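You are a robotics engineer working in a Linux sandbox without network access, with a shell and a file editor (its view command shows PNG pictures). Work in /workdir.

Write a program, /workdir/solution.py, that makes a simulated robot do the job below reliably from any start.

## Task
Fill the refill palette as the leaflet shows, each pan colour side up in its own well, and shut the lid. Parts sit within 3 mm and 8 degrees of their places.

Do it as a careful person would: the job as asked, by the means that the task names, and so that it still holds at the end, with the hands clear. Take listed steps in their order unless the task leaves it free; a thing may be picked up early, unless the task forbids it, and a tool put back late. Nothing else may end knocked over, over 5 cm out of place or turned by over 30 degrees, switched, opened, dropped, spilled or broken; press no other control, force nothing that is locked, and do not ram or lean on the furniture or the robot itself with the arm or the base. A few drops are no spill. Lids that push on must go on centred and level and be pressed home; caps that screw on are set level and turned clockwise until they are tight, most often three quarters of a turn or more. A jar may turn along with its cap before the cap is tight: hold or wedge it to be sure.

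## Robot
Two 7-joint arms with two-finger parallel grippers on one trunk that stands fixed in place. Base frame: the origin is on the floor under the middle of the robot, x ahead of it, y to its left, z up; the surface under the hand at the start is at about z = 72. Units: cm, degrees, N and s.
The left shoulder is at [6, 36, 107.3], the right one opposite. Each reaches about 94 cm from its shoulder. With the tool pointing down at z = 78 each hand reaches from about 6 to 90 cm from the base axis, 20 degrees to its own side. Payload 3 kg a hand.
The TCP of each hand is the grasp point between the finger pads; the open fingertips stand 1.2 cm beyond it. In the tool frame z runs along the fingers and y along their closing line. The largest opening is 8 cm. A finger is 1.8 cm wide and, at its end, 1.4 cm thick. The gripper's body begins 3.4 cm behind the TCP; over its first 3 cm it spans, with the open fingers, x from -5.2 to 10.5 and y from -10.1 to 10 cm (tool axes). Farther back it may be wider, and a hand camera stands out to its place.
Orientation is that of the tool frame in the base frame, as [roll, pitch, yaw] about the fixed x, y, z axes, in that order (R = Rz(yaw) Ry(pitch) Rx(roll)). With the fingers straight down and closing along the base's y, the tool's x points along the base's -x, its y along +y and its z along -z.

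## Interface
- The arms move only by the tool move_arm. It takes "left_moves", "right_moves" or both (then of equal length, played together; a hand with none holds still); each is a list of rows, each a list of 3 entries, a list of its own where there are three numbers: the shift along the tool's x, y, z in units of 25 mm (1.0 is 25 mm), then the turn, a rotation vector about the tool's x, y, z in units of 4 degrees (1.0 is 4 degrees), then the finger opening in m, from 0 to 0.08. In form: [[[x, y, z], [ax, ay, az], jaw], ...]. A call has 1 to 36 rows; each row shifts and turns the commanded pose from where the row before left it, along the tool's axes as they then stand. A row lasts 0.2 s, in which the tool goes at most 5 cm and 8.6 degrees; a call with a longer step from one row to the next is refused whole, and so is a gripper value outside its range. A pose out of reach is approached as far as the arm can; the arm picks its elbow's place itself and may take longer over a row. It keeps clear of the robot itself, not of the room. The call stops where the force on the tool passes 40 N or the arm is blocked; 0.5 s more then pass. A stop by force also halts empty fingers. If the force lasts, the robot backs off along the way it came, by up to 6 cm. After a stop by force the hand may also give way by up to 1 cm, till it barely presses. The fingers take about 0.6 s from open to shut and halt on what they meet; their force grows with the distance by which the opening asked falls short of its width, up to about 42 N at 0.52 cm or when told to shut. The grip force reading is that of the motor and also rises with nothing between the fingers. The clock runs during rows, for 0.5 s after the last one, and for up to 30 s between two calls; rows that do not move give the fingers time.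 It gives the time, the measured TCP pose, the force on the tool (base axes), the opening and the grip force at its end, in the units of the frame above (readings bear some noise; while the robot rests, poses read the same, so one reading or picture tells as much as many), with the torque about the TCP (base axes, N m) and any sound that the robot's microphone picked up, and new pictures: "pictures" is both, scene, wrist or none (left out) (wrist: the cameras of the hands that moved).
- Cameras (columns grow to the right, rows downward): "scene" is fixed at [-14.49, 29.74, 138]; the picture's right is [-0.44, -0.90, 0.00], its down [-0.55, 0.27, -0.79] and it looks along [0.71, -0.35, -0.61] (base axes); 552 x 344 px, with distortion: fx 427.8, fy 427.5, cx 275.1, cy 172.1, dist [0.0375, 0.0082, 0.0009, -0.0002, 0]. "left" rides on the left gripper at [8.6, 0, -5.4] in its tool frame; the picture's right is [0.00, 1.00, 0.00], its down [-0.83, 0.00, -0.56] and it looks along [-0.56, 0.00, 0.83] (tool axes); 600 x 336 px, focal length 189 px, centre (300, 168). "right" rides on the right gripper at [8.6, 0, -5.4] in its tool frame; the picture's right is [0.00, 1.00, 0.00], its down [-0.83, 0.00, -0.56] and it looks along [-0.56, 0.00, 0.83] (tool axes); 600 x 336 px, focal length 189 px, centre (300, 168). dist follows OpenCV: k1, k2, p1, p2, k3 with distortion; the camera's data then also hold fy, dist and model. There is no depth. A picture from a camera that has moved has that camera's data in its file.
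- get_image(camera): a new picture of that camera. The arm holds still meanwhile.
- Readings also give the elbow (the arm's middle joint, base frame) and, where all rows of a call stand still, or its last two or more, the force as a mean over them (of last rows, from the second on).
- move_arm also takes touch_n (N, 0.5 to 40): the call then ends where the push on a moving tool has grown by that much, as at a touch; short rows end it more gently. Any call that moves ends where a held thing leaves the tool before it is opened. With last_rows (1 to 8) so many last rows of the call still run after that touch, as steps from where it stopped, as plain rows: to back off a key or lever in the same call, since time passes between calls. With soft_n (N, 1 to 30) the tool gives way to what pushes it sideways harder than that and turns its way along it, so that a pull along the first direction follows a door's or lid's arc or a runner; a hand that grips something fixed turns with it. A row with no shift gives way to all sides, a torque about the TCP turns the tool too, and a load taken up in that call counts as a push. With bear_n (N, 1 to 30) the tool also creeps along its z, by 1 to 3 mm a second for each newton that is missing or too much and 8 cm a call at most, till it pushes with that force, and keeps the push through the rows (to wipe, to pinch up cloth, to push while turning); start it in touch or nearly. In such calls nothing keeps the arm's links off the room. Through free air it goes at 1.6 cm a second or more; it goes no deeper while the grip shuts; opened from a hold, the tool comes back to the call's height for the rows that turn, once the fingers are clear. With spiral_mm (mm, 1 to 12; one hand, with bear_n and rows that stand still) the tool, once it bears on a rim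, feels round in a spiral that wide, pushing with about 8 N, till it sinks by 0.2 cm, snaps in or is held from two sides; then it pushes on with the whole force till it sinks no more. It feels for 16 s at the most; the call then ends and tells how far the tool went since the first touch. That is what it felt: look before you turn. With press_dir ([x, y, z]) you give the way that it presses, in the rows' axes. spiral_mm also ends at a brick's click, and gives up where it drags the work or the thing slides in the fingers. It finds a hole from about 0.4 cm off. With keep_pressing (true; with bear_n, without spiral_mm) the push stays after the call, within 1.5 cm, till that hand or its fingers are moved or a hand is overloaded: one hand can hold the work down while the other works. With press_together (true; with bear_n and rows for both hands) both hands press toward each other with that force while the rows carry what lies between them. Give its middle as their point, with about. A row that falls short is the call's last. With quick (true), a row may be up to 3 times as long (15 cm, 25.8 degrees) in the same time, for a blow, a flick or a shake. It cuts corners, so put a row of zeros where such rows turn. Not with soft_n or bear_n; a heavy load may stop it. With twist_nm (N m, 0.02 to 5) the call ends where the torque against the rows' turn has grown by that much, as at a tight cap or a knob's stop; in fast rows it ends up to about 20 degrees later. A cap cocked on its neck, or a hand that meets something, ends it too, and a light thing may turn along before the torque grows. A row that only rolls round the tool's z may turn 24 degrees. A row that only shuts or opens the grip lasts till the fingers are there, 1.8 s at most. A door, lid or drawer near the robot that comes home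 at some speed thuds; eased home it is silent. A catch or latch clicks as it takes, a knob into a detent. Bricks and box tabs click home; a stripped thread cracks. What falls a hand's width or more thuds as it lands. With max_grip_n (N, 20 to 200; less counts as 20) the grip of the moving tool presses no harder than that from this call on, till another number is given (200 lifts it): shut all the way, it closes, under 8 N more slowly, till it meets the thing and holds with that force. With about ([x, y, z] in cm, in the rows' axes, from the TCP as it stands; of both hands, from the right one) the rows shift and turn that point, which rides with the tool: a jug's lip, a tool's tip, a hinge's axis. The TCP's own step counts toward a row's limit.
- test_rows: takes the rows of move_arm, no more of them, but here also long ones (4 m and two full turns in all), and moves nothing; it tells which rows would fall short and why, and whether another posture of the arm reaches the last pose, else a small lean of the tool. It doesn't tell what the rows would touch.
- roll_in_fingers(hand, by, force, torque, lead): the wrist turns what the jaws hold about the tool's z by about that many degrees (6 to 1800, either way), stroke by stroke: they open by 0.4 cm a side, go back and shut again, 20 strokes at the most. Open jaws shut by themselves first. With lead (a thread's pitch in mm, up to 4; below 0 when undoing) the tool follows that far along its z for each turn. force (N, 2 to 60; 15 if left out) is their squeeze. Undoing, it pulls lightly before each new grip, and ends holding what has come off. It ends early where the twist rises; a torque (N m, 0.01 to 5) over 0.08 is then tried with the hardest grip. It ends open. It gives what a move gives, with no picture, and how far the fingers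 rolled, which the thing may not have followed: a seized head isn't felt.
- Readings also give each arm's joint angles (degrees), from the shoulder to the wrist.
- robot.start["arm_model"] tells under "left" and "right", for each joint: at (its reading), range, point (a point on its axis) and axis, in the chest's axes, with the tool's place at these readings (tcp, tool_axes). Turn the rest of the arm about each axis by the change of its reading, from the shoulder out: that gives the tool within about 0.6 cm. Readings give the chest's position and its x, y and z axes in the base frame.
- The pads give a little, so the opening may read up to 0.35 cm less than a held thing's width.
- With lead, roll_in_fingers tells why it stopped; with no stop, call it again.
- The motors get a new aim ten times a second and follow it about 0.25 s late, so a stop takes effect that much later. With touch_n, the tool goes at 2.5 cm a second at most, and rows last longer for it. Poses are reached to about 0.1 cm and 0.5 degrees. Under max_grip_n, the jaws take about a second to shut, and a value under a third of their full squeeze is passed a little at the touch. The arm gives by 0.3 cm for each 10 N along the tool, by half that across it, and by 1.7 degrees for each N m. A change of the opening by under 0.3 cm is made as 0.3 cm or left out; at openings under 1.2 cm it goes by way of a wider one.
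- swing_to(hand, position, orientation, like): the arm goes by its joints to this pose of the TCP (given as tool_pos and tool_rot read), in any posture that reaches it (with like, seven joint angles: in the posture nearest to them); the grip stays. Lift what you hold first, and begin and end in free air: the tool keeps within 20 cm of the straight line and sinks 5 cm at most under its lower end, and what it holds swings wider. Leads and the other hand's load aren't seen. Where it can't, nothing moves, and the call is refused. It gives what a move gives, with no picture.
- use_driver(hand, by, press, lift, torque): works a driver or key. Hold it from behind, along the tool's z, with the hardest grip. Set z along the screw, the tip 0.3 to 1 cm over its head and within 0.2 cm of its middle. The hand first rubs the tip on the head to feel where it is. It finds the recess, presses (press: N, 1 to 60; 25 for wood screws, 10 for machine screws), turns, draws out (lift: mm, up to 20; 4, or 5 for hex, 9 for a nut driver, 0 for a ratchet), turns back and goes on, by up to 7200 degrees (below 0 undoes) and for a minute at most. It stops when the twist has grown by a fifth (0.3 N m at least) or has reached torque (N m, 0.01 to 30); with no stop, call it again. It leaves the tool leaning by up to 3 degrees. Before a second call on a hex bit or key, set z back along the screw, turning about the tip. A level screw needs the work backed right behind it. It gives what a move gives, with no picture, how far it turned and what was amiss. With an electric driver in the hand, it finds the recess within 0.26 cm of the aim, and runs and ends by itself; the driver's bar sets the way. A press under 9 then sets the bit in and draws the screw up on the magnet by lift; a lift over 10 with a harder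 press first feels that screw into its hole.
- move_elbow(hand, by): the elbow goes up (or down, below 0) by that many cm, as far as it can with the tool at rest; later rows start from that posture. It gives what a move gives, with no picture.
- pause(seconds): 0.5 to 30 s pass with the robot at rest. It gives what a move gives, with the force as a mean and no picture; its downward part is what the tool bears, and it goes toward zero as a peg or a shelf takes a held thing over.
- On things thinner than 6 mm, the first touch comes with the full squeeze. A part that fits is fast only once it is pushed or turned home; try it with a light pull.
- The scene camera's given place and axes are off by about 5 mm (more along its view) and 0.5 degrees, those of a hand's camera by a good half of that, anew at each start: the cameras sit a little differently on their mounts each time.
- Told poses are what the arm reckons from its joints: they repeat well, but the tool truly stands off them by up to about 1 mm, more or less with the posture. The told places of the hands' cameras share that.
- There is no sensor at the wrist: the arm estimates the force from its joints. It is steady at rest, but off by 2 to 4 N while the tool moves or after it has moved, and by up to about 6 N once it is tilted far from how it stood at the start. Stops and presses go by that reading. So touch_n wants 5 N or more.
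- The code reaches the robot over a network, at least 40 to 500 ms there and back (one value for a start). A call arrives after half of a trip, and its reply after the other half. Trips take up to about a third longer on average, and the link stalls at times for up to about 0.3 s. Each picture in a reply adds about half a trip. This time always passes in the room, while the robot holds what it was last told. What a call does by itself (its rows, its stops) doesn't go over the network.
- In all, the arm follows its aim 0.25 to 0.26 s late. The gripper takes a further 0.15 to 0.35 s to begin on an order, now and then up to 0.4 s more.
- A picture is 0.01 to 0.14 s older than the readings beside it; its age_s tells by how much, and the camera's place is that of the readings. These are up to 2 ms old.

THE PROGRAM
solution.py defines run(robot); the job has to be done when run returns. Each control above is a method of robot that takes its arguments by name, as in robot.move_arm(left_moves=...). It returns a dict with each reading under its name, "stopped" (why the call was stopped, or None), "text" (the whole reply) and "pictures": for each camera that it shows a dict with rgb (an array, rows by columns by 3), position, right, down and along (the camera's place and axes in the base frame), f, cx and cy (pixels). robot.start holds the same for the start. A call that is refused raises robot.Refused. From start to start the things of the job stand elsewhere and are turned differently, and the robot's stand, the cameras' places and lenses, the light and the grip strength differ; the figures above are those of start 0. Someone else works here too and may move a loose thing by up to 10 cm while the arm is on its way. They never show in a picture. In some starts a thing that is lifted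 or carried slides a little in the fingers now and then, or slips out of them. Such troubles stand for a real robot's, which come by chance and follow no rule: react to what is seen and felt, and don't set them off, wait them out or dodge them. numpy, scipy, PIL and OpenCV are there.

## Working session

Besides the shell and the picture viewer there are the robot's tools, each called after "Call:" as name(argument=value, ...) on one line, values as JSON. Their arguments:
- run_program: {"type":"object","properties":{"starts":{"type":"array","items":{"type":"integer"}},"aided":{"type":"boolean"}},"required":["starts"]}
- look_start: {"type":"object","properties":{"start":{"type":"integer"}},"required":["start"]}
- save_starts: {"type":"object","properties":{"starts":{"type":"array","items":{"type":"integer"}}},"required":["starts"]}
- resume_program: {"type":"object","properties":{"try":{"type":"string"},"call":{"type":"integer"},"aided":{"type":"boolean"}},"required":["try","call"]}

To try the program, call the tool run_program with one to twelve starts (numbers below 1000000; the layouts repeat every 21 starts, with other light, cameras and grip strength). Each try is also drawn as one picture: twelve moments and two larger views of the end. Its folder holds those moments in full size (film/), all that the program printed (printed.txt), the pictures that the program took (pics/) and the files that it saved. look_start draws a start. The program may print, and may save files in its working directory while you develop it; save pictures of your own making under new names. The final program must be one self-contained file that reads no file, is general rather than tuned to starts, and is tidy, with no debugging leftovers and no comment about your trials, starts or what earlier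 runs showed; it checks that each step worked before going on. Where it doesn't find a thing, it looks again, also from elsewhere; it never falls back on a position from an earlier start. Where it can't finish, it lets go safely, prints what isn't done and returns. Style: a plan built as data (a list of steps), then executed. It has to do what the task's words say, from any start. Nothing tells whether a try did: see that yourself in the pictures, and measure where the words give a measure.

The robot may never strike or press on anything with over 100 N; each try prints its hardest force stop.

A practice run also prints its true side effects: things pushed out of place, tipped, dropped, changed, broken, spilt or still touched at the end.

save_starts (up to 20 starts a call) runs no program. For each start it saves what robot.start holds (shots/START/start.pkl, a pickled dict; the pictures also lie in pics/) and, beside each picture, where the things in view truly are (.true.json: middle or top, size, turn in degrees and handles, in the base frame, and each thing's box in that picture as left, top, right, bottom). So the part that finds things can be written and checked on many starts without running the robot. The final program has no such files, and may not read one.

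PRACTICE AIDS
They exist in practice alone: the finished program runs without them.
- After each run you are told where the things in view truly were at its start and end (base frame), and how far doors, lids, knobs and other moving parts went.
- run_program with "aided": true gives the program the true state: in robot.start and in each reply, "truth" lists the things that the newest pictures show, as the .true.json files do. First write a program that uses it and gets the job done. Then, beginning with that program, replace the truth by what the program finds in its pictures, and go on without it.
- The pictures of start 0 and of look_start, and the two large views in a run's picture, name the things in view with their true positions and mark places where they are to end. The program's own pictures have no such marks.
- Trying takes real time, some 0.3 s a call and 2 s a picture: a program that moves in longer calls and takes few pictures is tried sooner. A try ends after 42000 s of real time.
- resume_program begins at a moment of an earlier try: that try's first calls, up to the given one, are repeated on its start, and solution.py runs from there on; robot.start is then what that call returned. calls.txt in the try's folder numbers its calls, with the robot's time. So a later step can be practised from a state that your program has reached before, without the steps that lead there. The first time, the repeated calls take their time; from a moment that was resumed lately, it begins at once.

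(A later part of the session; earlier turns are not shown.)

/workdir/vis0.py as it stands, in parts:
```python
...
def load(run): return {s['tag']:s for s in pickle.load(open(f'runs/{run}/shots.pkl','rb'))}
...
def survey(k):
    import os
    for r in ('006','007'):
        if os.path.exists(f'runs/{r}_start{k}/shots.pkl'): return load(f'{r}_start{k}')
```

View /workdir/v/a.png

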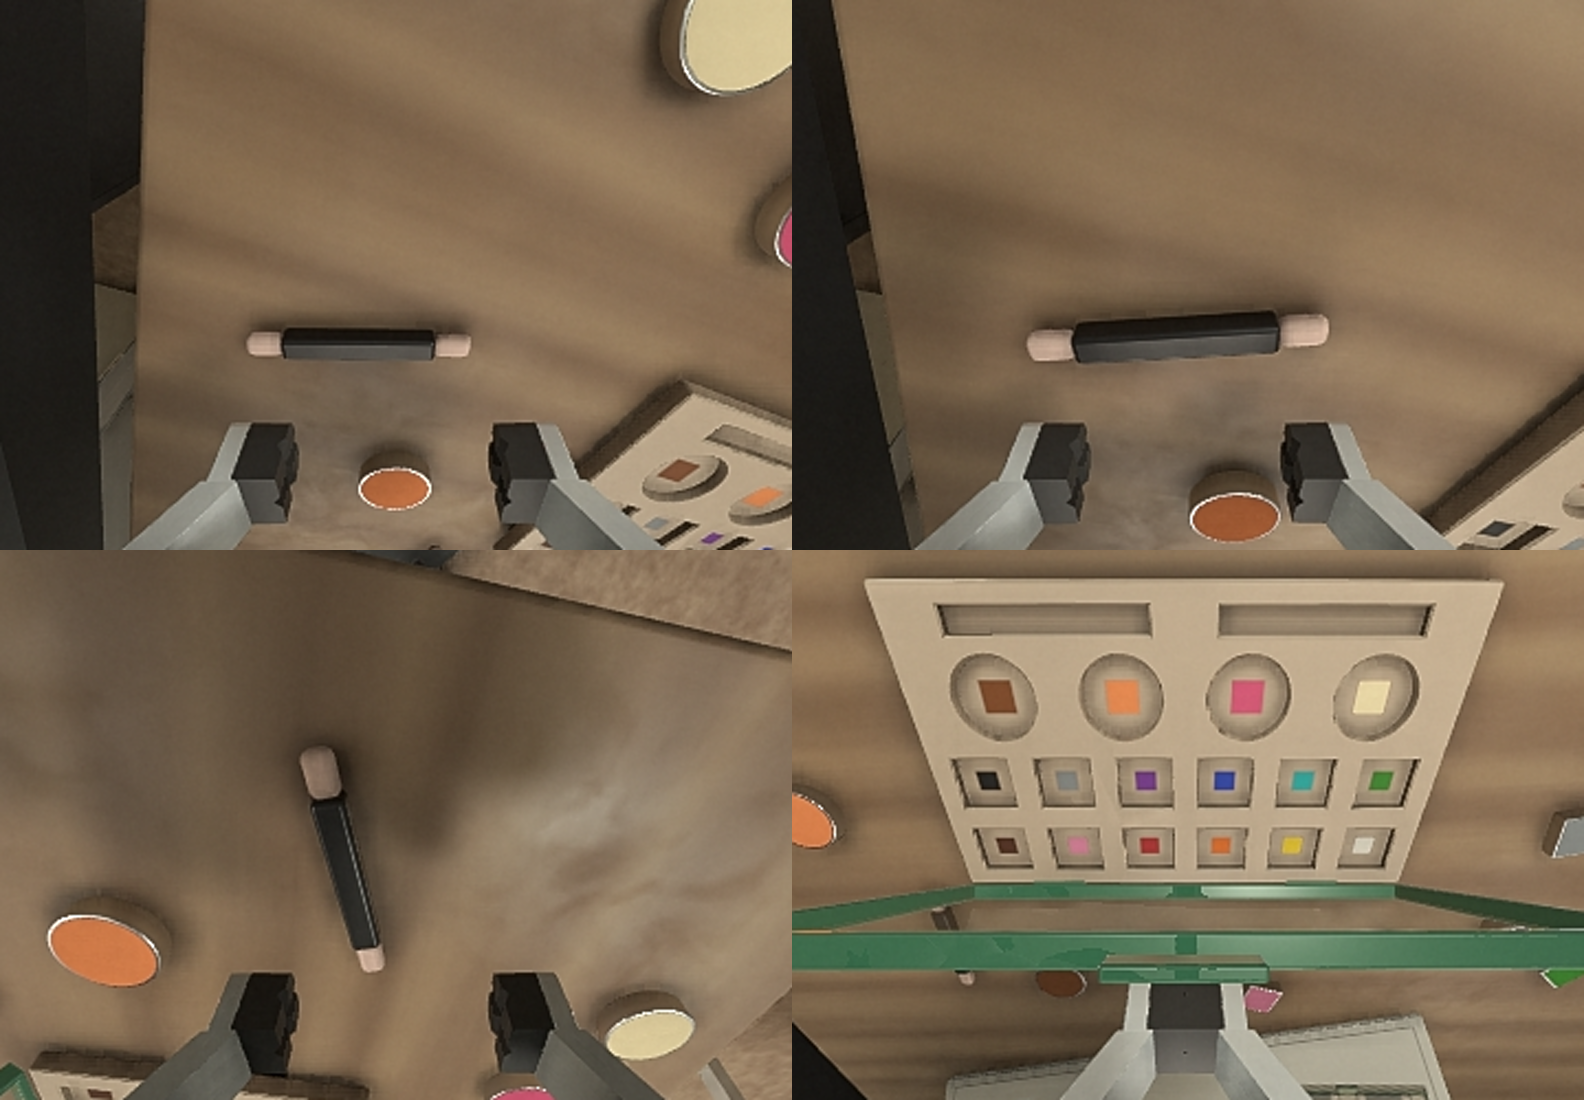

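```bash
mkdir -p /workdir/src && cd /workdir && cat > src/p1.py <<'E'
"""Fill the refill palette and shut its lid.

Units are cm and degrees. A "spot" is (x, y, z, yaw) of a thing. The palette's
own frame has its origin in the middle of the tray and +y toward the hinge.
"""
import warnings
from dataclasses import dataclass

import cv2
import numpy as np
from scipy import ndimage
from scipy.optimize import least_squares, linear_sum_assignment
from scipy.sparse.csgraph import dijkstra
from scipy.spatial.transform import Rotation

# ------------------------------------------------------------------ the things

TABLE = 72.0
FLOOR = TABLE + 0.65                   # floor of the wells
DECK = TABLE + 1.15                    # top of the tray
TRAY = np.array([12.8, 7.6])           # half sizes of the tray
TRAY_COLOUR = np.array([192.0, 171.0, 150.0])
TABLE_SHADE = 0.75                     # brightness of the table against the tray
LID_LENGTH, LID_DEPTH, LID_TAB = 15.2, 0.9, 0.9
LEAFLET_WIDTH, LEAFLET_LENGTH, LEAFLET_LEAN = 42.0, 30.0, 30.0


@dataclass(frozen=True)
class Shape:
    name: str
    half: tuple       # half length and half width
    face: tuple       # the same for the outline that the camera follows
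    height: float
    period: float     # the turn after which it looks the same; 0 for any
    chip: float       # half size of the colour chip in its well


SQUARE = Shape("square", (1.3, 1.3), (1.25, 1.25), 1.0, 90.0, 0.52)
ROUND = Shape("round", (1.8, 1.8), (1.75, 1.75), 1.0, 0.0, 0.72)
STICK = Shape("stick", (4.2, 0.45), (2.9, 0.45), 0.9, 180.0, 0.0)


@dataclass(frozen=True)
class Well:
    name: str
    shape: Shape
    place: tuple
    colour: tuple


def row_of_wells(shape, pitch, y, colours):
    middle = (len(colours) - 1) / 2
    return [Well(name, shape, ((i - middle) * pitch, y), colour)
            for i, (name, colour) in enumerate(colours.items())]


# The leaflet's layout, in the leaflet's order of work.
WELLS = (
    row_of_wells(SQUARE, 4.1, 5.2, {
        "white pan": (225, 217, 206), "yellow pan": (224, 200, 66), "orange pan": (215, 115, 55),
        "red pan": (180, 57, 58), "pink pan": (210, 134, 158), "brown pan": (91, 63, 52)})
    + row_of_wells(SQUARE, 4.1, 1.2, {
        "green pan": (75, 139, 61), "teal pan": (59, 169, 165), "blue pan": (56, 75, 164),
        "purple pan": (121, 66, 140), "grey pan": (139, 137, 134), "black pan": (51, 49, 46)})
    + row_of_wells(STICK, 11.6, -6.2, {
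        "first applicator": (40, 38, 36), "second applicator": (40, 38, 36)})
    + row_of_wells(ROUND, 5.8, -3.0, {
        "highlighter": (231, 214, 175), "rose blush": (210, 90, 123),
        "peach blush": (227, 138, 87), "bronzer": (140, 84, 55)}))
CHIPPED = [well for well in WELLS if well.shape.chip]

# -------------------------------------------------------------------- geometry


def turned(axis, degrees):
    """Rotation matrices about 'x', 'y' or 'z', for any array of angles."""
    angle = np.radians(degrees)
    i = "xyz".index(axis)
    j, k = (i + 1) % 3, (i + 2) % 3
    matrix = np.zeros(np.shape(angle) + (3, 3))
    matrix[..., i, i] = 1
    matrix[..., j, j] = matrix[..., k, k] = np.cos(angle)
    matrix[..., k, j] = np.sin(angle)
    matrix[..., j, k] = -np.sin(angle)
    return matrix


def wrap(angle, period=360.0):
    """The angle's equivalent nearest to zero; a period of 0 makes all angles alike."""
    return (angle + period / 2) % period - period / 2 if period else angle * 0.0


def unit(vectors):
    return vectors / np.maximum(np.linalg.norm(vectors, axis=-1, keepdims=True), 1e-9)


def to_world(spot, local):
    """Points given in a spot's frame, with or without a height, in the base frame."""
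    local = np.asarray(local, float)
    return local @ turned("z", spot[3]).T[:local.shape[-1]] + spot[:3]


def to_local(spot, points):
    return (np.asarray(points)[..., :3] - spot[:3]) @ turned("z", spot[3])


def spot_in(spot, place, z):
    """The spot at a place of another spot's frame, at height z."""
    return np.array([*to_world(spot, place)[:2], z, spot[3]])


def at_height(spot, z):
    return np.array([spot[0], spot[1], z, spot[3]])


def apart(a, b):
    return float(np.hypot(a[0] - b[0], a[1] - b[1]))


def outline(half, circular=False):
    """Points and outward normals along an outline, in four runs of equal length."""
    quarter = np.linspace(-1, 1, 12)
    if circular:
        angle = np.radians((np.arange(4)[:, None] * 90 + quarter * 41.25).ravel())
        normals = np.c_[np.cos(angle), np.sin(angle)]
        return normals * half[0], normals
    normals = np.repeat([[1.0, 0], [0, 1], [-1, 0], [0, -1]], len(quarter), axis=0)
    along = normals[:, ::-1] * [-1, 1] * np.tile(quarter, 4)[:, None]
    return normals * half + along * (np.array(half) - 0.15), normals

E
cat > src/p2.py <<'E'
# ---------------------------------------------------------------------- vision


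class View:
    """A picture of a hand camera; `mount` is that camera's error on its bracket."""

    def __init__(self, picture, opening, mount):
        self.rgb = np.asarray(picture["rgb"], np.float32)
        self.focal = picture["f"]
        self.centre = np.array([picture["cx"], picture["cy"]]) - 0.5
        left, _, right = np.linalg.svd(np.array([picture[k] for k in ("right", "down", "along")]).T)
        self.told = np.array(picture["position"], float), left @ right
        self.remount(mount)
        self.shown = self.beside_fingers(opening)

    def remount(self, mount):
        position, axes = self.told
        self.position = position + axes @ mount[:3]
        self.axes = axes @ Rotation.from_rotvec(mount[3:], degrees=True).as_matrix()

    def beside_fingers(self, opening):
        """The pixels that the gripper does not cover."""
        shown = np.ones(self.rgb.shape[:2], np.uint8)
        for side in (-1, 1):
            for block in FINGER_BLOCKS:
                corners = np.array([[x, side * (opening / 2 + y), z] for x, y, z in block])
                local = (corners - CAMERA) @ CAMERA_AXES
                pixels = local[:, :2] / local[:, 2:] * self.focal + self.centre
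                cv2.fillConvexPoly(shown, cv2.convexHull(pixels.round().astype(np.int32)), 0)
        shown[int(0.92 * len(shown)):] = 0
        return shown

    def project(self, points):
        local = (points - self.position) @ self.axes
        return local[..., :2] / np.maximum(local[..., 2:], 1e-3) * self.focal + self.centre

    def ray(self, pixels):
        local = np.concatenate([(pixels - self.centre) / self.focal, np.ones_like(pixels[..., :1])], -1)
        return unit(local @ self.axes.T)

    def colours(self, points):
        """The colours at a grid of points; NaN where the picture does not show them."""
        pixels = np.clip(self.project(points), -9, 9999).astype(np.float32)
        found = cv2.remap(self.rgb, pixels, None, cv2.INTER_CUBIC, borderMode=cv2.BORDER_REPLICATE)
        found[cv2.remap(self.shown, pixels, None, cv2.INTER_NEAREST) == 0] = np.nan
        return found


def grid(half, step):
    """A grid of (x, y) about the origin; x runs along the columns and y along the rows."""
    xs, ys = (np.arange(-round(h / step), round(h / step) + 1) * step for h in half)
    return np.stack(np.meshgrid(xs, ys), -1)


def median(values, axis=0):
    """The median of what is not NaN."""
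    ordered = np.sort(values, axis)
    count = np.isfinite(values).sum(axis, keepdims=True)
    low, high = (np.take_along_axis(ordered, k // 2, axis) for k in (np.maximum(count - 1, 0), count))
    return ((low + high) / 2).squeeze(axis)


def mosaic(views, points):
    return median(np.array([view.colours(points) for view in views]))


def logs(colours):
    return np.log(np.maximum(colours, 0) + 15.0)


def chroma(colours):
    red, green, blue = np.moveaxis(logs(colours), -1, 0)
    return np.stack([red - green, (red + green) / 2 - blue], -1)


def peaks(score, spacing, least):
    """Rows and columns of the local maxima, the best first."""
    rows, columns = np.nonzero((score >= ndimage.maximum_filter(score, spacing)) & (score > least))
    order = np.argsort(-score[rows, columns])
    return list(zip(rows[order], columns[order]))


def step_edge(strips):
    """How much the colour changes along each strip."""
    return np.linalg.norm(ndimage.gaussian_filter1d(logs(strips), 2.0, axis=1, order=1), axis=-1) * 10


def bright_edge(strips):
    """How much each strip brightens outward."""
    return ndimage.gaussian_filter1d(np.sqrt(np.abs(strips.mean(-1))), 2.0, axis=1, order=1) * 2


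def bright_rim(strips):
    """How much each place of a strip outshines its two sides."""
    return -ndimage.gaussian_filter1d(np.sqrt(np.abs(strips.mean(-1))), 2.5, axis=1, order=2) * 10


def fit_outline(view, spot, half, circular, response, reach=0.5, swing=6.0):
    """Move an outline from `spot` onto the picture's edges, in the spot's plane.

    Returns the new spot, the share of the worst side that lies on an edge, and
    by how much the outline had to grow.
    """
    points, normals = outline(half, circular)
    lever = np.radians(points[:, 0] * normals[:, 1] - points[:, 1] * normals[:, 0])
    effect = np.c_[normals, lever, np.ones(len(points))]
    index = np.arange(len(points))
    spot, step = np.array(spot, float), 0.02
    for span, turn in ((reach, swing), (0.1, 0.0)):
        offsets = np.arange(-span - 0.5, span + 0.5, step)
        strips = points[:, None] + normals[:, None] * offsets[:, None]
        strength = np.maximum(np.nan_to_num(response(view.colours(to_world(spot, strips)))), 0)
        shifts = np.linspace(-span, span, 2 * int(span / 0.08) + 1)
        turns = np.linspace(-turn, turn, 2 * int(turn * half[0] / 5) + 1)
        trials = np.stack(np.meshgrid(shifts, shifts, turns, [0.0]), -1).reshape(-1, 4)
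        where = np.clip(np.round((trials @ effect.T - offsets[0]) / step), 8, len(offsets) - 9).astype(int)
        support = ndimage.uniform_filter1d(strength / (strength + 0.4), 3, axis=1)[index, where]
        window = where[support.sum(1).argmax()][:, None] + np.arange(-6, 7)
        top = window[index, strength[index[:, None], window].argmax(1)]
        before, peak, after = (strength[index, top + k] for k in (-1, 0, 1))
        edge = (peak > 0.08) & (peak >= before) & (peak >= after)
        found = offsets[top] + step * (after - before) / (2 * np.maximum(2 * peak - before - after, 1e-6))
        trust = edge * peak / (peak + 0.2)
        weight = trust
        for _ in range(5):
            change = np.linalg.solve((effect.T * weight) @ effect + np.diag([0.01, 0.01, 1e-5, 0.05]),
                                     effect.T @ (weight * found))
            miss = found - effect @ change
            weight = trust / (1 + (miss / 0.03) ** 2)
        spot = np.array([*to_world(spot, change[:2]), spot[3] + change[2]])
    return spot, (edge & (np.abs(miss) < 0.06)).reshape(4, -1).mean(1).min(), change[3]


def spot_palette(views, middle, half, filled=()):
    """The palette's rough spot and how well its pattern of colours fits there."""
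    step = 0.25
    field = grid(half, step)
    picture = chroma(mosaic(views, to_world(np.array([*middle[:2], DECK - 0.2, 0]), field)))
    picture = cv2.GaussianBlur(np.where(np.isnan(picture), chroma(TRAY_COLOUR), picture).astype(np.float32),
                               (0, 0), 1.5)
    local = grid((13, 13), step)
    pattern = np.zeros(local.shape, np.float32)
    for well in CHIPPED:
        size = well.shape.half[0] if well in filled else well.shape.chip
        pattern[np.abs(local - well.place).max(-1) < size] = chroma(np.array(well.colour)) - chroma(TRAY_COLOUR)
    pattern = cv2.GaussianBlur(pattern, (0, 0), 1.5)
    tray = (np.abs(local) < TRAY - 0.7).all(-1).astype(np.float32)
    size = len(local)
    best = 0.0, None
    for yaw in range(0, 360, 3):
        turn = cv2.getRotationMatrix2D(((size - 1) / 2,) * 2, -yaw, 1)
        mask = cv2.warpAffine(tray, turn, (size, size))
        mask /= mask.sum()
        wanted = cv2.warpAffine(pattern, turn, (size, size))
        wanted -= (wanted * mask[..., None]).sum((0, 1))
        match = sum(cv2.filter2D(picture[..., k], -1, wanted[..., k] * mask) for k in (0, 1))
        spread = cv2.filter2D((picture ** 2).sum(-1), -1, mask) - (cv2.filter2D(picture, -1, mask) ** 2).sum(-1)
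        score = match / np.sqrt((np.abs(spread) + 1e-3) * ((wanted ** 2).sum(-1) * mask).sum())
        at = np.unravel_index(score.argmax(), score.shape)
        if score[at] > best[0]:
            best = score[at], np.array([*(field[at] + middle[:2]), FLOOR, yaw])
    return best[1], best[0]


def sight_chips(view, palette, wells, reach):
    """(well, pixel) for the middle of each of these wells' chips that shows clearly."""
    sightings = []
    for well in wells:
        guess = spot_in(palette, well.place, FLOOR)
        if not well.shape.chip or np.isnan(view.colours(guess[None, None, :3])).any():
            continue
        spot, quality, growth = fit_outline(view, guess, (well.shape.chip,) * 2, False, step_edge, reach, 0.0)
        if quality > 0.6 and abs(growth) < 0.08:
            sightings.append((well, view.project(spot[:3])))
    return sightings


def calibrate(views, palette, mount):
    """The palette's spot and the camera's mount that best explain the chips in these views."""
    for reach in (0.7, 0.3):
        seen = [(view, sight_chips(view, palette, CHIPPED, reach)) for view in views]
        seen = [(view, np.array([w.place for w, _ in chips]), np.array([p for _, p in chips]))
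                for view, chips in seen if len(chips) >= 4]
        if len(seen) < 2:
            return None

        def misses(guess):
            spot = np.array([guess[0], guess[1], FLOOR, guess[2]])
            for view in views:
                view.remount(guess[3:])
            return np.concatenate([(view.project(to_world(spot, places)) - pixels).ravel()
                                   for view, places, pixels in seen] + [guess[3:] * 0.5])

        fit = least_squares(misses, np.r_[palette[[0, 1, 3]], mount], loss="cauchy", f_scale=0.4)
        error = np.median(np.abs(misses(fit.x)))
        palette, mount = np.array([fit.x[0], fit.x[1], FLOOR, fit.x[2]]), fit.x[3:]
    print(sum(len(s[1]) for s in seen), len(seen), round(error, 3))
    return (palette, mount) if error < 0.5 else None

E
cat > src/p0hand.py <<'E'
CAMERA = np.array([8.6, 0.0, -5.4])
CAMERA_AXES = np.array([[0, 1, 0], [-0.829, 0, -0.559], [-0.559, 0, 0.829]]).T
FINGER_BLOCKS = [[(x, y, z) for x in (-1.05, 1.05) for y, z in side] for side in (
    [(-0.15, 1.35), (1.6, 1.35), (-0.15, -1.0), (1.9, -1.0)],
    [(0.3, -0.6), (1.9, -0.6), (0.6, -3.8), (3.0, -3.8)])]
E
cat > dev0.py <<'E'
import sys,pickle,time,os
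src=''.join(open('/workdir/src/'+f).read() for f in sorted(os.listdir('/workdir/src'),key=lambda f:f.replace('p0','p1z')) if f.startswith('p') and f.endswith('.py'))
exec(compile(src,'core','exec'))
from vis0 import survey,load
np.set_printoptions(suppress=True,linewidth=200,precision=2)
TR=pickle.load(open('/workdir/v/truth.pkl','rb'))
def views_of(S,tags,mount=np.zeros(6)): return [View(S[t],S[t]['reading'][S[t]['cam']+'_width'],mount) for t in tags]
SV=['s0','s1','s2','s3','s4','s5']
def save(name,im): cv2.imwrite('/workdir/v/'+name+'.png',np.nan_to_num(im).clip(0,255).astype('u1')[:,:,::-1])
def tile(ims,n):
    ims=list(ims)
    while len(ims)%n: ims.append(ims[0]*0)
    return np.vstack([np.hstack(ims[i:i+n]) for i in range(0,len(ims),n)])
E
cat > t1.py <<'E'
from dev0 import *
ims=[]
for S,t in ((survey(0),'s4'),(load('004_start1'),'hover'),(load('005_start1'),'lid55'),(survey(5),'r0')):
    v=views_of(S,[t])[0]; im=v.rgb.copy(); im[v.shown==0]*=[1,.5,1]; ims.append(im)
save('a',cv2.resize(tile(ims,2),None,fx=1.3,fy=1.3))
CAL={}
for k in range(20):
    S=survey(k); V=views_of(S,SV); t0=time.time()
    p,q=spot_palette(V,(57,3),(34,36)); t1=time.time()
    T=TR[k]['refill']; tr=np.r_[T['centre'][:2],FLOOR,T['yaw']]
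    a=calibrate(V,p,np.zeros(6)); t2=time.time()
    b=calibrate(views_of(S,['l0','l1','l2']),a[0],np.zeros(6)); c=calibrate(views_of(S,['r0','r1','r2']),a[0],np.zeros(6))
    d=calibrate(views_of(S,SV+['l0','l1','l2']),a[0],np.zeros(6))
    print(k,round(q,2),wrap(p-tr),'%.1f %.1f'%(t1-t0,t2-t1))
    for r in (a,b,d,c): print('    ',r and (wrap(r[0]-tr),r[1]))
    CAL[k]=(d,c)
pickle.dump(CAL,open('v/cal.pkl','wb'))
E
python t1.py > v/out.txt; grep -v '^[0-9]* [0-9] 0' v/out.txt | sed 's/array//g' | head -60; grep  '^[0-9]* [0-9] 0' v/out.txt | tr '\n' '|'
```

```text
0 0.85 [ 0.4  -0.35  0.   -1.  ] 2.8 0.3
     (([ 0.1 , -0.11,  0.  ,  0.12]), ([-0.01, -0.28,  0.32,  0.04,  0.28,  0.21]))
     (([ 0.01, -0.  ,  0.  ,  0.41]), ([ 0.07, -0.34,  0.32,  0.08,  0.36, -0.07]))
     (([ 0.01, -0.01,  0.  ,  0.11]), ([ 0.06, -0.31,  0.31,  0.14,  0.29,  0.24]))
     (([-0.06,  0.06,  0.  ,  0.29]), ([-0.18, -0.2 ,  0.42, -0.2 , -0.3 , -0.14]))
1 0.89 [ 0.1 -0.2  0.   0. ] 2.9 0.3
     (([-0.94, -0.35,  0.  , -0.43]), ([-0.39, -0.64, -0.66,  0.58,  0.38,  0.03]))
     None
     None
     (([-0.04,  0.05,  0.  , -0.63]), ([-0.08,  0.33, -0.25, -0.07, -0.47,  0.11]))
2 0.85 [-0.25  0.05  0.    0.  ] 2.9 0.3
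     (([-0.14, -0.22,  0.  , -0.32]), ([-0.19, -0.06, -0.37, -0.06,  0.12, -0.13]))
     (([ 0.01, -0.02,  0.  , -0.38]), ([ 0.  ,  0.04, -0.34, -0.18,  0.07, -0.07]))
     (([ 0.01, -0.02,  0.  , -0.34]), ([-0.03,  0.12, -0.32, -0.02,  0.15, -0.09]))
     (([ 0.04, -0.01,  0.  , -0.29]), ([-0.16, -0.33,  0.2 , -0.3 , -0.  , -0.12]))
3 0.88 [ 0.2  0.3  0.  -1. ] 3.0 0.4
     (([0.17, 0.27, 0.  , 0.18]), ([ 0.12,  0.12, -0.21,  0.16, -0.11, -0.15]))
     (([0.07, 0.05, 0.  , 0.24]), ([-0.12,  0.06, -0.24,  0.26, -0.12, -0.21]))
     (([0.07, 0.05, 0.  , 0.2 ]), ([-0.16,  0.01, -0.25,  0.16, -0.05, -0.14]))
     (([ 0.05, -0.05,  0.  ,  0.15]), ([ 0.23, -0.31,  0.38, -0.  , -0.23, -0.53]))
4 0.84 [-0.45  0.35  0.   -2.  ] 3.0 0.4
     (([-1.34, -0.31,  0.  , -0.16]), ([-0.26, -1.01, -0.32,  0.06, -0.12, -0.14]))
     None
     None
     None
5 0.86 [-0.15  0.3   0.   -1.  ] 3.0 0.4
     (([-0.5 ,  0.06,  0.  , -0.06]), ([-0.21, -0.4 , -0.05,  0.12,  0.1 , -0.03]))
     (([ 0.03,  0.05,  0.  , -0.03]), ([-0.15,  0.17,  0.18,  0.25, -0.03, -0.11]))
     (([ 0.03,  0.05,  0.  , -0.11]), ([-0.2 ,  0.07,  0.14,  0.04,  0.05, -0.01]))
     (([-0.04, -0.01,  0.  ,  0.02]), ([ 0.08, -0.18, -0.06,  0.22, -0.09, -0.25]))
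6 0.86 [-0.1   0.15  0.    0.  ] 2.9 0.3
     (([-0.23,  0.05,  0.  ,  0.39]), ([ 0.11,  0.12,  0.27,  0.41, -0.21,  0.12]))
     (([-0.02,  0.  ,  0.  ,  0.23]), ([-0.12,  0.18,  0.26,  0.16, -0.02,  0.28]))
     (([-0.01, -0.  ,  0.  ,  0.39]), ([-0.06,  0.26,  0.29,  0.32, -0.09,  0.1 ]))
     (([-0.09,  0.01,  0.  ,  0.32]), ([ 0.19, -0.04,  0.08, -0.1 ,  0.12,  0.05]))
7 0.85 [ 0.05 -0.25  0.    1.  ] 2.9 0.4
     (([-0.09, -0.2 ,  0.  , -0.01]), ([-0.01, -0.14, -0.32, -0.11,  0.1 ,  0.07]))
     (([ 0.07, -0.04,  0.  ,  0.3 ]), ([-0.  ,  0.09, -0.17,  0.13,  0.49, -0.2 ]))
     (([ 0.06, -0.05,  0.  , -0.04]), ([ 0.11, -0.01, -0.23, -0.09,  0.15,  0.09]))
     (([ 0.04, -0.04,  0.  , -0.38]), ([ 0.04,  0.39,  0.07,  0.06, -0.08,  0.06]))
8 0.89 [0.35 0.   0.   0.  ] 3.0 0.4
     (([ 0.26,  0.07,  0.  , -0.19]), ([-0.05, -0.08,  0.22, -0.01,  0.1 , -0.  ]))
     (([-0.08, -0.04,  0.  ,  0.08]), ([-0.14, -0.26,  0.12,  0.28,  0.14, -0.22]))
     (([-0.08, -0.04,  0.  , -0.11]), ([-0.16, -0.38,  0.1 ,  0.04,  0.12, -0.02]))
     (([-0.14,  0.01,  0.  ,  0.16]), ([-0.13,  0.05, -0.09,  0.2 ,  0.04, -0.05]))
9 0.87 [-0.35 -0.15  0.    1.  ] 2.9 0.3
     (([0.23, 0.07, 0.  , 0.1 ]), ([ 0.01,  0.58,  0.37,  0.11,  0.  , -0.06]))
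     (([0.  , 0.06, 0.  , 0.18]), ([ 0.05,  0.36,  0.32,  0.09, -0.05, -0.15]))
     (([0.  , 0.06, 0.  , 0.12]), ([ 0.02,  0.38,  0.32,  0.13, -0.02, -0.07]))
     (([ 0.01, -0.02,  0.  , -0.11]), ([ 0.18, -0.25, -0.12,  0.11, -0.21,  0.32]))
10 0.76 [-0.1 -0.2  0.   0. ] 2.8 0.3
     (([-0.24,  0.1 ,  0.  , -0.31]), ([-0.02, -0.28,  0.57, -0.12,  0.28,  0.08]))
     (([ 0.  ,  0.04,  0.  , -0.22]), ([-0.03, -0.09,  0.66, -0.18,  0.2 , -0.05]))
     (([ 0.  ,  0.04,  0.  , -0.31]), ([-0.07, -0.06,  0.66, -0.13,  0.25,  0.07]))
     (([ 0.  ,  0.03,  0.  , -0.36]), ([ 0.43,  0.24,  0.06,  0.06, -0.03, -0.07]))
11 0.87 [0.  0.3 0.  0. ] 2.7 0.4
     (([ 0.06, -7.12,  0.  , -0.01]), ([-7.29, -0.14,  0.04, -0.14, -0.2 ,  0.27]))
     None
     None
     None
40 5 0.034|39 3 0.034|42 3 0.036|80 8 0.057|60 6 0.189|42 3 0.074|65 6 0.066|45 3 0.033|42 3 0.038|111 9 0.062|70 6 0.045|45 3 0.03|43 3 0.038|115 9 0.056|57 5 0.067|58 6 0.065|43 3 0.056|45 3 0.056|99 9 0.084|49 6 0.088|40 3 0.059|43 3 0.039|92 9 0.096|27 4 0.06|34 3 0.064|32 3 0.05|65 8 0.088|58 6 0.07|42 3 0.036|37 3 0.04|102 9 0.074|55 6 0.072|46 3 0.031|43 3 0.03|99 9 0.054|53 5 0.054|43 3 0.024|41 3 0.037|95 8 0.046|55 5 0.093|61 6 0.051|44 3 0.026|43 3 0.053|104 9 0.047|51 6 0.07|39 3 0.038|46 3 0.035|88 9 0.055|32 5 0.058|37 3 0.053|37 3 0.058|68 7 0.059|57 5 0.052|43 3 0.059|42 3 0.034|99 8 0.063|54 5 0.062|45 3 0.036|44 3 0.019|99 8 0.058|57 6 0.076|42 3 0.041|43 3 0.029|101 9 0.082|53 6 0.067|46 3 0.045|42 3 0.057|100 9 0.057|52 5 0.037|44 3 0.028|35 3 0.069|98 8 0.06|
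```

View /workdir/v/a.png

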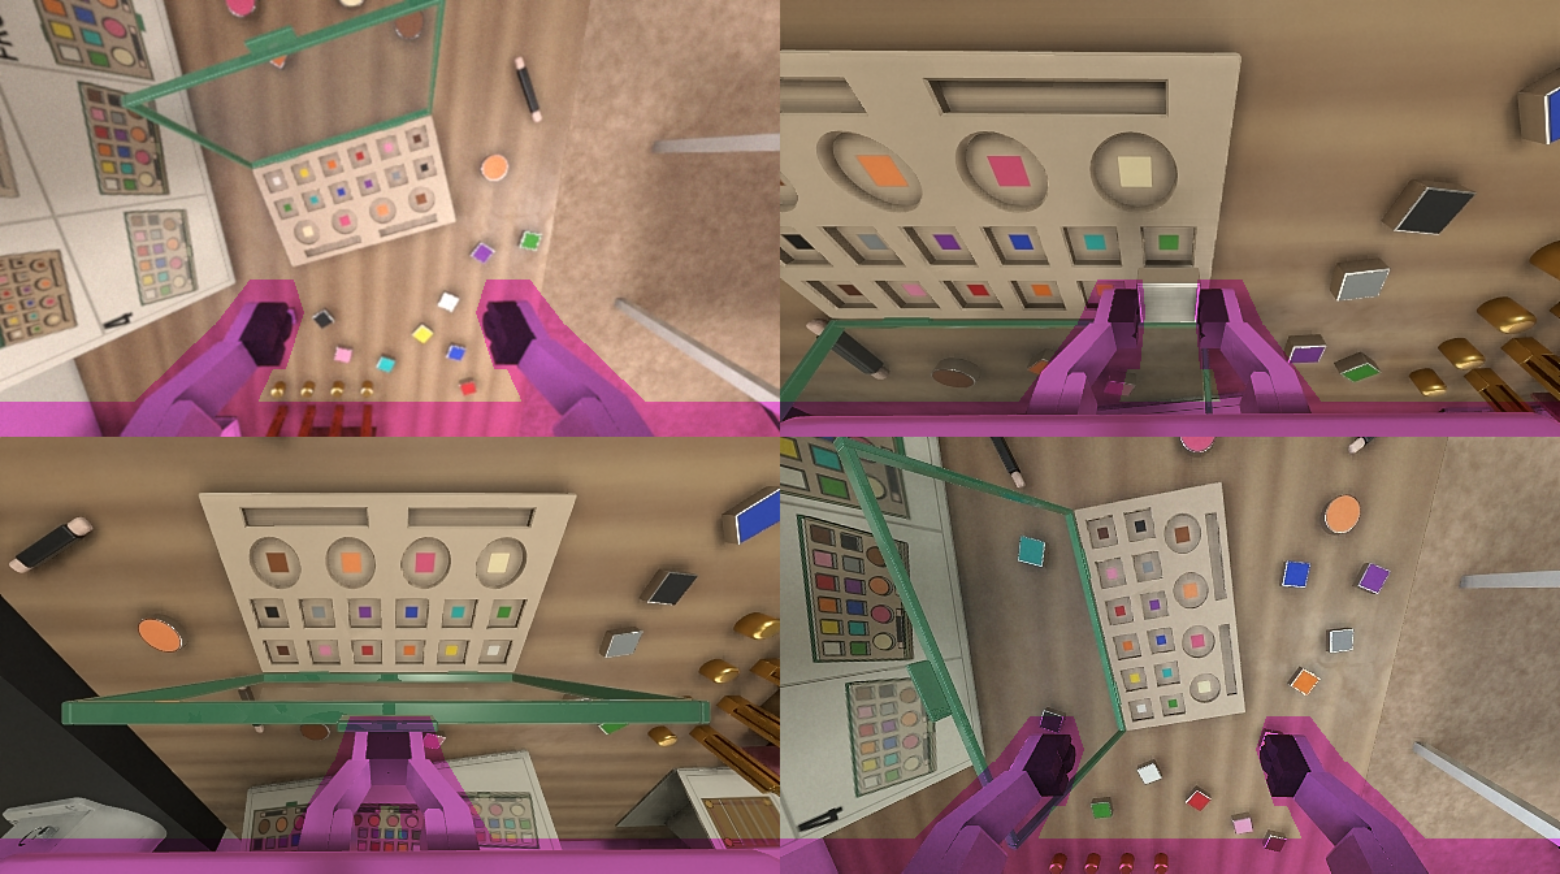

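```bash
cd /workdir && python - <<'E'
s=open('src/p2.py').read()
i=s.index('def calibrate(')
s=s[:i]+'''def calibrate(views, palette, mount):
    """The palette's spot and the camera's mount that best explain the chips in these views."""
    for reach in (0.7, 0.3):
        seen = [(view, sight_chips(view, palette, CHIPPED, reach)) for view in views]
        seen = [(view, np.array([w.place for w, _ in chips]), np.array([p for _, p in chips]))
                for view, chips in seen if len(chips) >= 4]
        if len(seen) < 2:
            return None

        def misses(guess):
            spot, sags = np.array([guess[0], guess[1], FLOOR, guess[2]]), guess[9:].reshape(-1, 3)
            for view in views:
                view.remount(guess[3:9])
            return np.concatenate([(view.project(to_world(spot, places) + sag) - pixels).ravel() / 0.15
                                   for (view, places, pixels), sag in zip(seen, sags)]
                                  + [guess[3:9] / 0.3, guess[9:] / 0.03])

        fit = least_squares(misses, np.r_[palette[[0, 1, 3]], mount, np.zeros(3 * len(seen))], loss="soft_l1")
        error = np.median(np.abs(misses(fit.x)))
        palette, mount = np.array([fit.x[0], fit.x[1], FLOOR, fit.x[2]]), fit.x[3:9]
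    return (palette, mount) if error < 2 else None


def tray_light(views, palette):
    """The light's colour, as the camera renders it on the tray."""
    places = [[(x, y) for x in (-8.2, -4.1, 0, 4.1, 8.2) for y in (3.2, -0.7)]]
    light = median(mosaic(views, to_world(at_height(palette, DECK), places))[0]) / TRAY_COLOUR
    return light / light.mean()


@dataclass(eq=False)
class Find:
    """Something that looks like a part."""
    shape: Shape
    spot: np.ndarray
    score: float
    colour: np.ndarray    # as it would look in the tray's light

    def mismatch(self, colour):
        colour = np.asarray(colour, float)
        hue = np.linalg.norm(chroma(self.colour) - chroma(colour))
        return float(np.hypot(hue, 0.7 * (logs(self.colour) - logs(colour)).mean()))


def search_parts(views, middle, half, light, base=TABLE, shapes=(SQUARE, ROUND, STICK)):
    """Everything with a part's outline and a plain face that lies on the height `base`."""
    step, border = 0.15, 24
    field = grid(np.add(half, border * step), step) + middle[:2]
    picture = mosaic(views, np.dstack([field, np.full(field.shape[:2], base + 0.95)])) / light
    tones = logs(picture).astype(np.float32)
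    dx, dy = (np.nan_to_num(ndimage.gaussian_filter(tones, (0.7, 0.7, 0), order=order))
              for order in ((0, 1, 0), (1, 0, 0)))
    slopes = [np.linalg.norm(dx * np.cos(a) + dy * np.sin(a), axis=-1) for a in np.arange(12) * np.pi / 12]
    slopes = [(slope / (slope + 0.08)).astype(np.float32) for slope in slopes]
    edges = [cv2.dilate(slopes[k] - 0.6 * slopes[k - 6], np.ones((2, 2))) for k in range(12)]
    busy = np.where(np.isnan(tones[..., 0]), 1, np.maximum(slopes[0], slopes[6]))
    rows, columns = np.array(busy.shape) - 2 * border

    def shifted(image, point):
        column, row = np.round(point / step).astype(int) + border
        return image[row:row + rows, column:column + columns]

    finds = []
    for shape in shapes:
        points, normals = (part[1::3] for part in outline(shape.face, shape is ROUND))
        inside = np.unique(points * [0.5, 0.0 if shape is STICK else 0.5], axis=0)
        yaws = np.arange(0, shape.period or 1, 5 if shape is STICK else 10)
        scores = []
        for yaw in yaws:
            turn = turned("z", yaw)[:2, :2].T
            bins = np.round((np.degrees(np.arctan2(normals[:, 1], normals[:, 0])) + yaw) / 15).astype(int) % 12
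            sides = np.array([shifted(edges[k], point) for k, point in zip(bins, points @ turn)])
            sides = sides.reshape(4, -1, rows, columns).mean(1)
            plain = np.mean([shifted(busy, point) for point in inside @ turn], 0)
            scores.append(0.5 * sides.mean(0) + 0.5 * sides.min(0) - (0.2 if shape is STICK else 0.5) * plain)
        best = np.max(scores, 0)
        for row, column in peaks(best, 15, 0.1)[:60]:
            yaw = yaws[np.argmax([score[row, column] for score in scores])]
            spot = np.array([*field[row + border, column + border], base + shape.height, yaw])
            around = outline(np.add(shape.half, 1.1), shape is not STICK)[0]
            face, table = (median(mosaic(views, to_world(spot, part[None]))[0]) / light for part in (inside, around))
            shade = table.mean() / TRAY_COLOUR.mean() / (TABLE_SHADE if base == TABLE else 1.0)
            if np.isfinite(shade * face.sum()):
                finds.append(Find(shape, spot, float(best[row, column]), face / shade))
    return finds

'''
open('src/p2.py','w').write(s)
E
cat > t1.py <<'E'
from dev0 import *
CAL={};FN={}
for k in range(20):
    S=survey(k); V=views_of(S,SV+['l0','l1','l2'])
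    T=TR[k]['refill']; tr=np.r_[T['centre'][:2],FLOOR,T['yaw']]
    d=calibrate(V,tr+[.3,.3,0,1],np.zeros(6)); c=calibrate(views_of(S,['r0','r1','r2']),d[0],np.zeros(6))
    CAL[k]=(d,c); t0=time.time()
    light=tray_light(V,d[0])
    F=search_parts(V,(58,10),(38,42),light); t1=time.time()-t0
    F=[f for f in F if (np.abs(to_local(d[0],f.spot)[:2])>TRAY+.5).any()]
    good=[];bad=[]
    for f in F:
        n=[n for n,t in TR[k].items() if n!='refill' and apart(t['centre'],f.spot)<.6 and (t['size'][0]>3)==(f.shape is ROUND) and f.shape is not STICK]
        if n:
            w=[w for w in WELLS if w.name.startswith(n[0])][0]; good.append((round(f.score,2),n[0],round(f.mismatch(w.colour),2)))
        else:
            m=min((f.mismatch(w.colour),w.name) for w in WELLS if w.shape is f.shape)
            if m[0]<.45: bad.append('%s %.2f %s %.2f @%d,%d'%(f.shape.name[:2],f.score,m[1][:5],m[0],*f.spot[:2]))
    print(k,'%.1fs'%t1,wrap(d[0]-tr),len(good),min(good),max(good,key=lambda g:g[2]),'|',sorted(bad,key=lambda b:-float(b.split()[1]))[:6])
pickle.dump(CAL,open('v/cal.pkl','wb'))
E
python t1.py
```

```text
0 1.2s [ 0.01 -0.01  0.    0.14] 15 (0.36, 'teal', 0.16) (0.46, 'yellow', 0.28) | ['st 0.56 first 0.21 @26,8', 'st 0.53 first 0.22 @39,18', 'ro 0.41 highl 0.24 @70,9', 'ro 0.39 bronz 0.20 @31,2', 'ro 0.35 highl 0.33 @80,-7', 'st 0.30 first 0.41 @20,-31']
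1 0.9s [-0.03  0.03  0.   -0.43] 15 (0.43, 'teal', 0.21) (0.45, 'yellow', 0.25) | ['st 0.63 first 0.14 @28,6', 'ro 0.54 bronz 0.26 @43,-15', 'st 0.53 first 0.26 @37,-11', 'ro 0.40 highl 0.19 @65,13', 'ro 0.35 highl 0.32 @75,-4', 'ro 0.35 highl 0.39 @58,-18']
2 1.0s [ 0.01 -0.02  0.   -0.33] 15 (0.43, 'black', 0.07) (0.48, 'yellow', 0.29) | ['st 0.66 first 0.22 @42,5', 'st 0.65 first 0.17 @32,-12', 'ro 0.53 bronz 0.07 @31,0', 'ro 0.41 highl 0.19 @58,5', 'ro 0.34 rose  0.35 @73,-18', 'st 0.34 first 0.29 @20,15']
3 1.0s [0.07 0.04 0.   0.2 ] 15 (0.43, 'green', 0.09) (0.56, 'teal', 0.25) | ['st 0.60 first 0.16 @26,-9', 'st 0.50 first 0.23 @35,-19', 'ro 0.49 bronz 0.07 @40,0', 'ro 0.40 highl 0.21 @57,-21', 'sq 0.33 orang 0.40 @40,8', 'sq 0.29 orang 0.38 @40,0']
4 1.0s [-0.01  0.01  0.   -0.21] 15 (0.43, 'orange', 0.14) (0.47, 'teal', 0.18) | ['st 0.58 first 0.20 @40,14', 'st 0.55 first 0.12 @32,-9', 'ro 0.44 bronz 0.08 @32,10', 'ro 0.38 highl 0.19 @65,9', 'ro 0.33 rose  0.37 @61,-23', 'st 0.33 first 0.36 @22,-5']
5 0.9s [ 0.03  0.05  0.   -0.09] 15 (0.4, 'green', 0.06) (0.61, 'pink', 0.18) | ['st 0.58 first 0.14 @36,13', 'st 0.56 first 0.34 @38,-24', 'ro 0.46 highl 0.18 @76,-10', 'ro 0.44 bronz 0.06 @35,1', 'ro 0.31 highl 0.33 @58,12', 'sq 0.29 orang 0.44 @44,10']
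6 0.8s [-0.01 -0.01  0.    0.38] 15 (0.34, 'green', 0.16) (0.38, 'teal', 0.24) | ['st 0.53 first 0.09 @22,3', 'st 0.44 first 0.42 @33,-2', 'ro 0.40 highl 0.22 @71,-7', 'st 0.37 first 0.43 @57,-31', 'ro 0.36 bronz 0.14 @27,-9', 'st 0.31 first 0.07 @20,8']
7 1.1s [ 0.06 -0.05  0.   -0.05] 15 (0.32, 'yellow', 0.12) (0.5, 'black', 0.23) | ['st 0.59 first 0.15 @45,-2', 'st 0.51 first 0.09 @39,4', 'ro 0.38 bronz 0.04 @66,-12', 'ro 0.38 highl 0.22 @68,25', 'st 0.38 first 0.39 @80,-15', 'ro 0.34 rose  0.43 @82,10']
8 1.1s [-0.08 -0.04  0.   -0.14] 15 (0.41, 'teal', 0.16) (0.56, 'yellow', 0.32) | ['st 0.65 first 0.05 @41,0', 'ro 0.47 bronz 0.06 @44,11', 'sq 0.40 grey  0.23 @23,-7', 'st 0.35 first 0.40 @24,-3', 'sq 0.30 brown 0.36 @44,11', 'st 0.30 first 0.45 @22,-1']
9 1.0s [0.01 0.06 0.   0.12] 15 (0.44, 'brown', 0.13) (0.62, 'yellow', 0.52) | ['ro 0.63 bronz 0.17 @49,-15', 'st 0.62 first 0.11 @41,19', 'st 0.58 first 0.07 @32,13', 'ro 0.38 highl 0.29 @59,16', 'sq 0.37 brown 0.23 @49,-15', 'ro 0.34 highl 0.34 @52,16']
10 1.0s [-0.    0.04  0.   -0.31] 15 (0.42, 'teal', 0.18) (0.57, 'yellow', 0.24) | ['st 0.52 first 0.21 @38,9', 'ro 0.41 highl 0.39 @39,-16', 'sq 0.37 white 0.16 @40,-29', 'st 0.36 first 0.43 @22,-2', 'sq 0.35 orang 0.35 @30,-7', 'sq 0.32 grey  0.20 @23,-7']
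11 1.0s [-0.01  0.03  0.    0.  ] 15 (0.39, 'orange', 0.12) (0.57, 'pink', 0.18) | ['st 0.61 first 0.29 @47,15', 'st 0.60 first 0.06 @31,1', 'ro 0.49 bronz 0.07 @29,-9', 'ro 0.36 highl 0.22 @73,-4', 'ro 0.31 highl 0.31 @80,-1', 'sq 0.29 pink  0.39 @32,19']
12 1.1s [-0.02  0.09  0.   -0.02] 15 (0.42, 'orange', 0.05) (0.63, 'rose', 0.23) | ['st 0.62 first 0.16 @40,19', 'st 0.55 first 0.10 @35,13', 'ro 0.52 bronz 0.04 @29,-15', 'sq 0.44 grey  0.05 @37,-23', 'ro 0.44 highl 0.18 @60,20', 'ro 0.39 rose  0.36 @56,-17']
13 1.0s [ 0.06  0.03  0.   -0.2 ] 15 (0.35, 'orange', 0.11) (0.35, 'orange', 0.11) | ['st 0.67 first 0.16 @29,12', 'st 0.60 first 0.04 @30,2', 'ro 0.50 bronz 0.13 @38,-18', 'ro 0.38 highl 0.19 @50,5', 'sq 0.35 brown 0.27 @38,-18', 'ro 0.35 highl 0.31 @47,10']
14 1.1s [-0.01  0.03  0.   -0.29] 15 (0.27, 'teal', 0.02) (0.28, 'orange', 0.14) | ['st 0.56 first 0.23 @45,16', 'ro 0.38 bronz 0.06 @45,7', 'ro 0.38 highl 0.17 @73,-6', 'sq 0.30 orang 0.34 @48,-10', 'ro 0.29 highl 0.36 @88,16', 'sq 0.28 pink  0.41 @57,-21']
15 0.8s [0.03 0.03 0.   0.24] 15 (0.42, 'yellow', 0.27) (0.42, 'yellow', 0.27) | ['ro 0.61 bronz 0.05 @50,14', 'st 0.57 first 0.16 @29,14', 'st 0.53 first 0.15 @22,11', 'sq 0.38 brown 0.31 @50,14', 'ro 0.34 highl 0.30 @81,8', 'sq 0.32 orang 0.38 @37,14']
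16 0.9s [-0.07 -0.01  0.   -0.06] 15 (0.42, 'green', 0.1) (0.59, 'yellow', 0.49) | ['st 0.67 first 0.24 @45,18', 'st 0.59 first 0.23 @30,13', 'ro 0.51 bronz 0.08 @27,-2', 'ro 0.46 highl 0.20 @63,11', 'st 0.37 first 0.36 @38,-28', 'ro 0.36 highl 0.38 @71,13']
17 1.0s [-0.03  0.1   0.   -0.5 ] 15 (0.33, 'orange', 0.14) (0.33, 'orange', 0.14) | ['st 0.59 first 0.21 @31,-16', 'st 0.54 first 0.25 @37,19', 'ro 0.50 bronz 0.08 @27,14', 'ro 0.36 highl 0.36 @61,-14', 'sq 0.34 pink  0.33 @41,-16', 'ro 0.34 highl 0.35 @73,14']
18 0.9s [ 0.03  0.01  0.   -0.27] 15 (0.38, 'orange', 0.14) (0.44, 'teal', 0.27) | ['st 0.60 first 0.16 @32,10', 'ro 0.58 bronz 0.06 @34,-14', 'st 0.54 first 0.11 @25,17', 'ro 0.35 highl 0.24 @79,7', 'st 0.34 first 0.33 @66,-19', 'st 0.32 first 0.42 @64,-21']
19 1.0s [ 0.03 -0.04  0.    0.19] 15 (0.39, 'green', 0.1) (0.57, 'yellow', 0.64) | ['st 0.52 first 0.20 @40,11', 'ro 0.47 bronz 0.06 @31,6', 'ro 0.39 highl 0.25 @72,-6', 'sq 0.36 grey  0.30 @24,-6', 'ro 0.35 highl 0.31 @79,-19', 'sq 0.34 orang 0.39 @31,-14']
```

```bash
cd /workdir && cat > t1.py <<'E'
from dev0 import *
CAL=pickle.load(open('v/cal.pkl','rb'))
ims=[]
for k,c in ((8,(56,-14)),(10,(38,-17)),(10,(30,-28)),(14,(52,22)),(6,(33,-2))):
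    S=survey(k); V=views_of(S,SV+['l0','l1','l2'],CAL[k][0][1])
    P=np.dstack([grid((8,8),.1)+c,np.full((161,161),72.95)])
    ims+=[mosaic(V,P)]+[v.colours(P) for v in V]
save('a',tile(ims,10))
E
python t1.py
```

```text
(no output)
```

View /workdir/v/a.png

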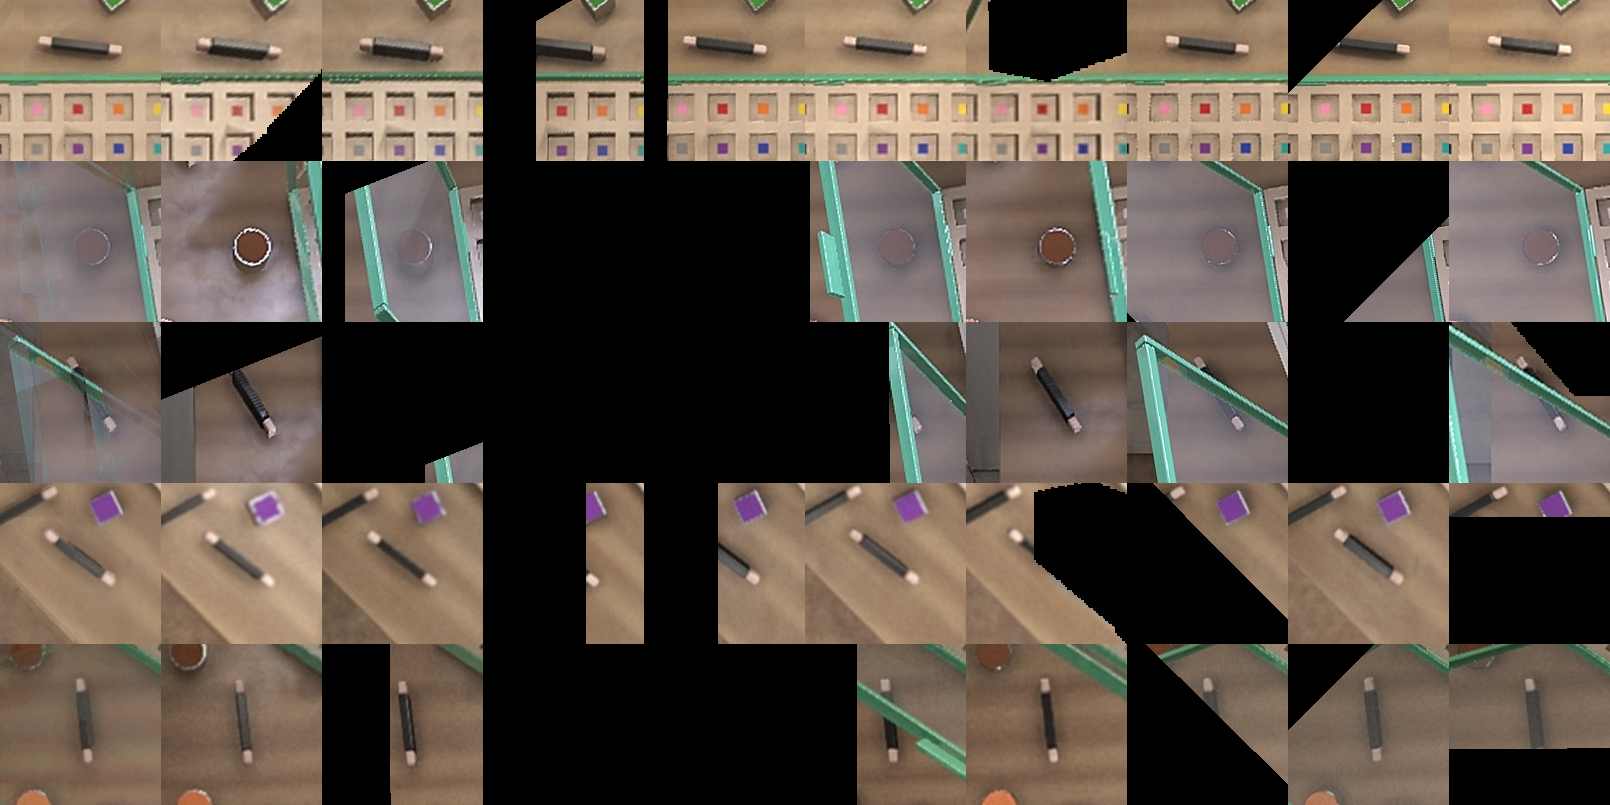

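```bash
cd /workdir && cat > t1.py <<'E'
from dev0 import *
CAL=pickle.load(open('v/cal.pkl','rb'))
ims=[]
for k,t in ((0,'s3'),(7,'s3'),(10,'s3'),(12,'s3'),(9,'s3')):
    S=survey(k); V=views_of(S,SV+['l0','l1','l2'],CAL[k][0][1]); light=tray_light(V,CAL[k][0][0])
    im=cv2.GaussianBlur(V[SV.index(t)].rgb,(0,0),.8)/light; c=chroma(im)
    ims+=[im,np.dstack([c[...,0]*600+60]*3),np.dstack([c[...,1]*250+40]*3)]
save('a',tile(ims,3))
E
python t1.py
```

```text
(no output)
```

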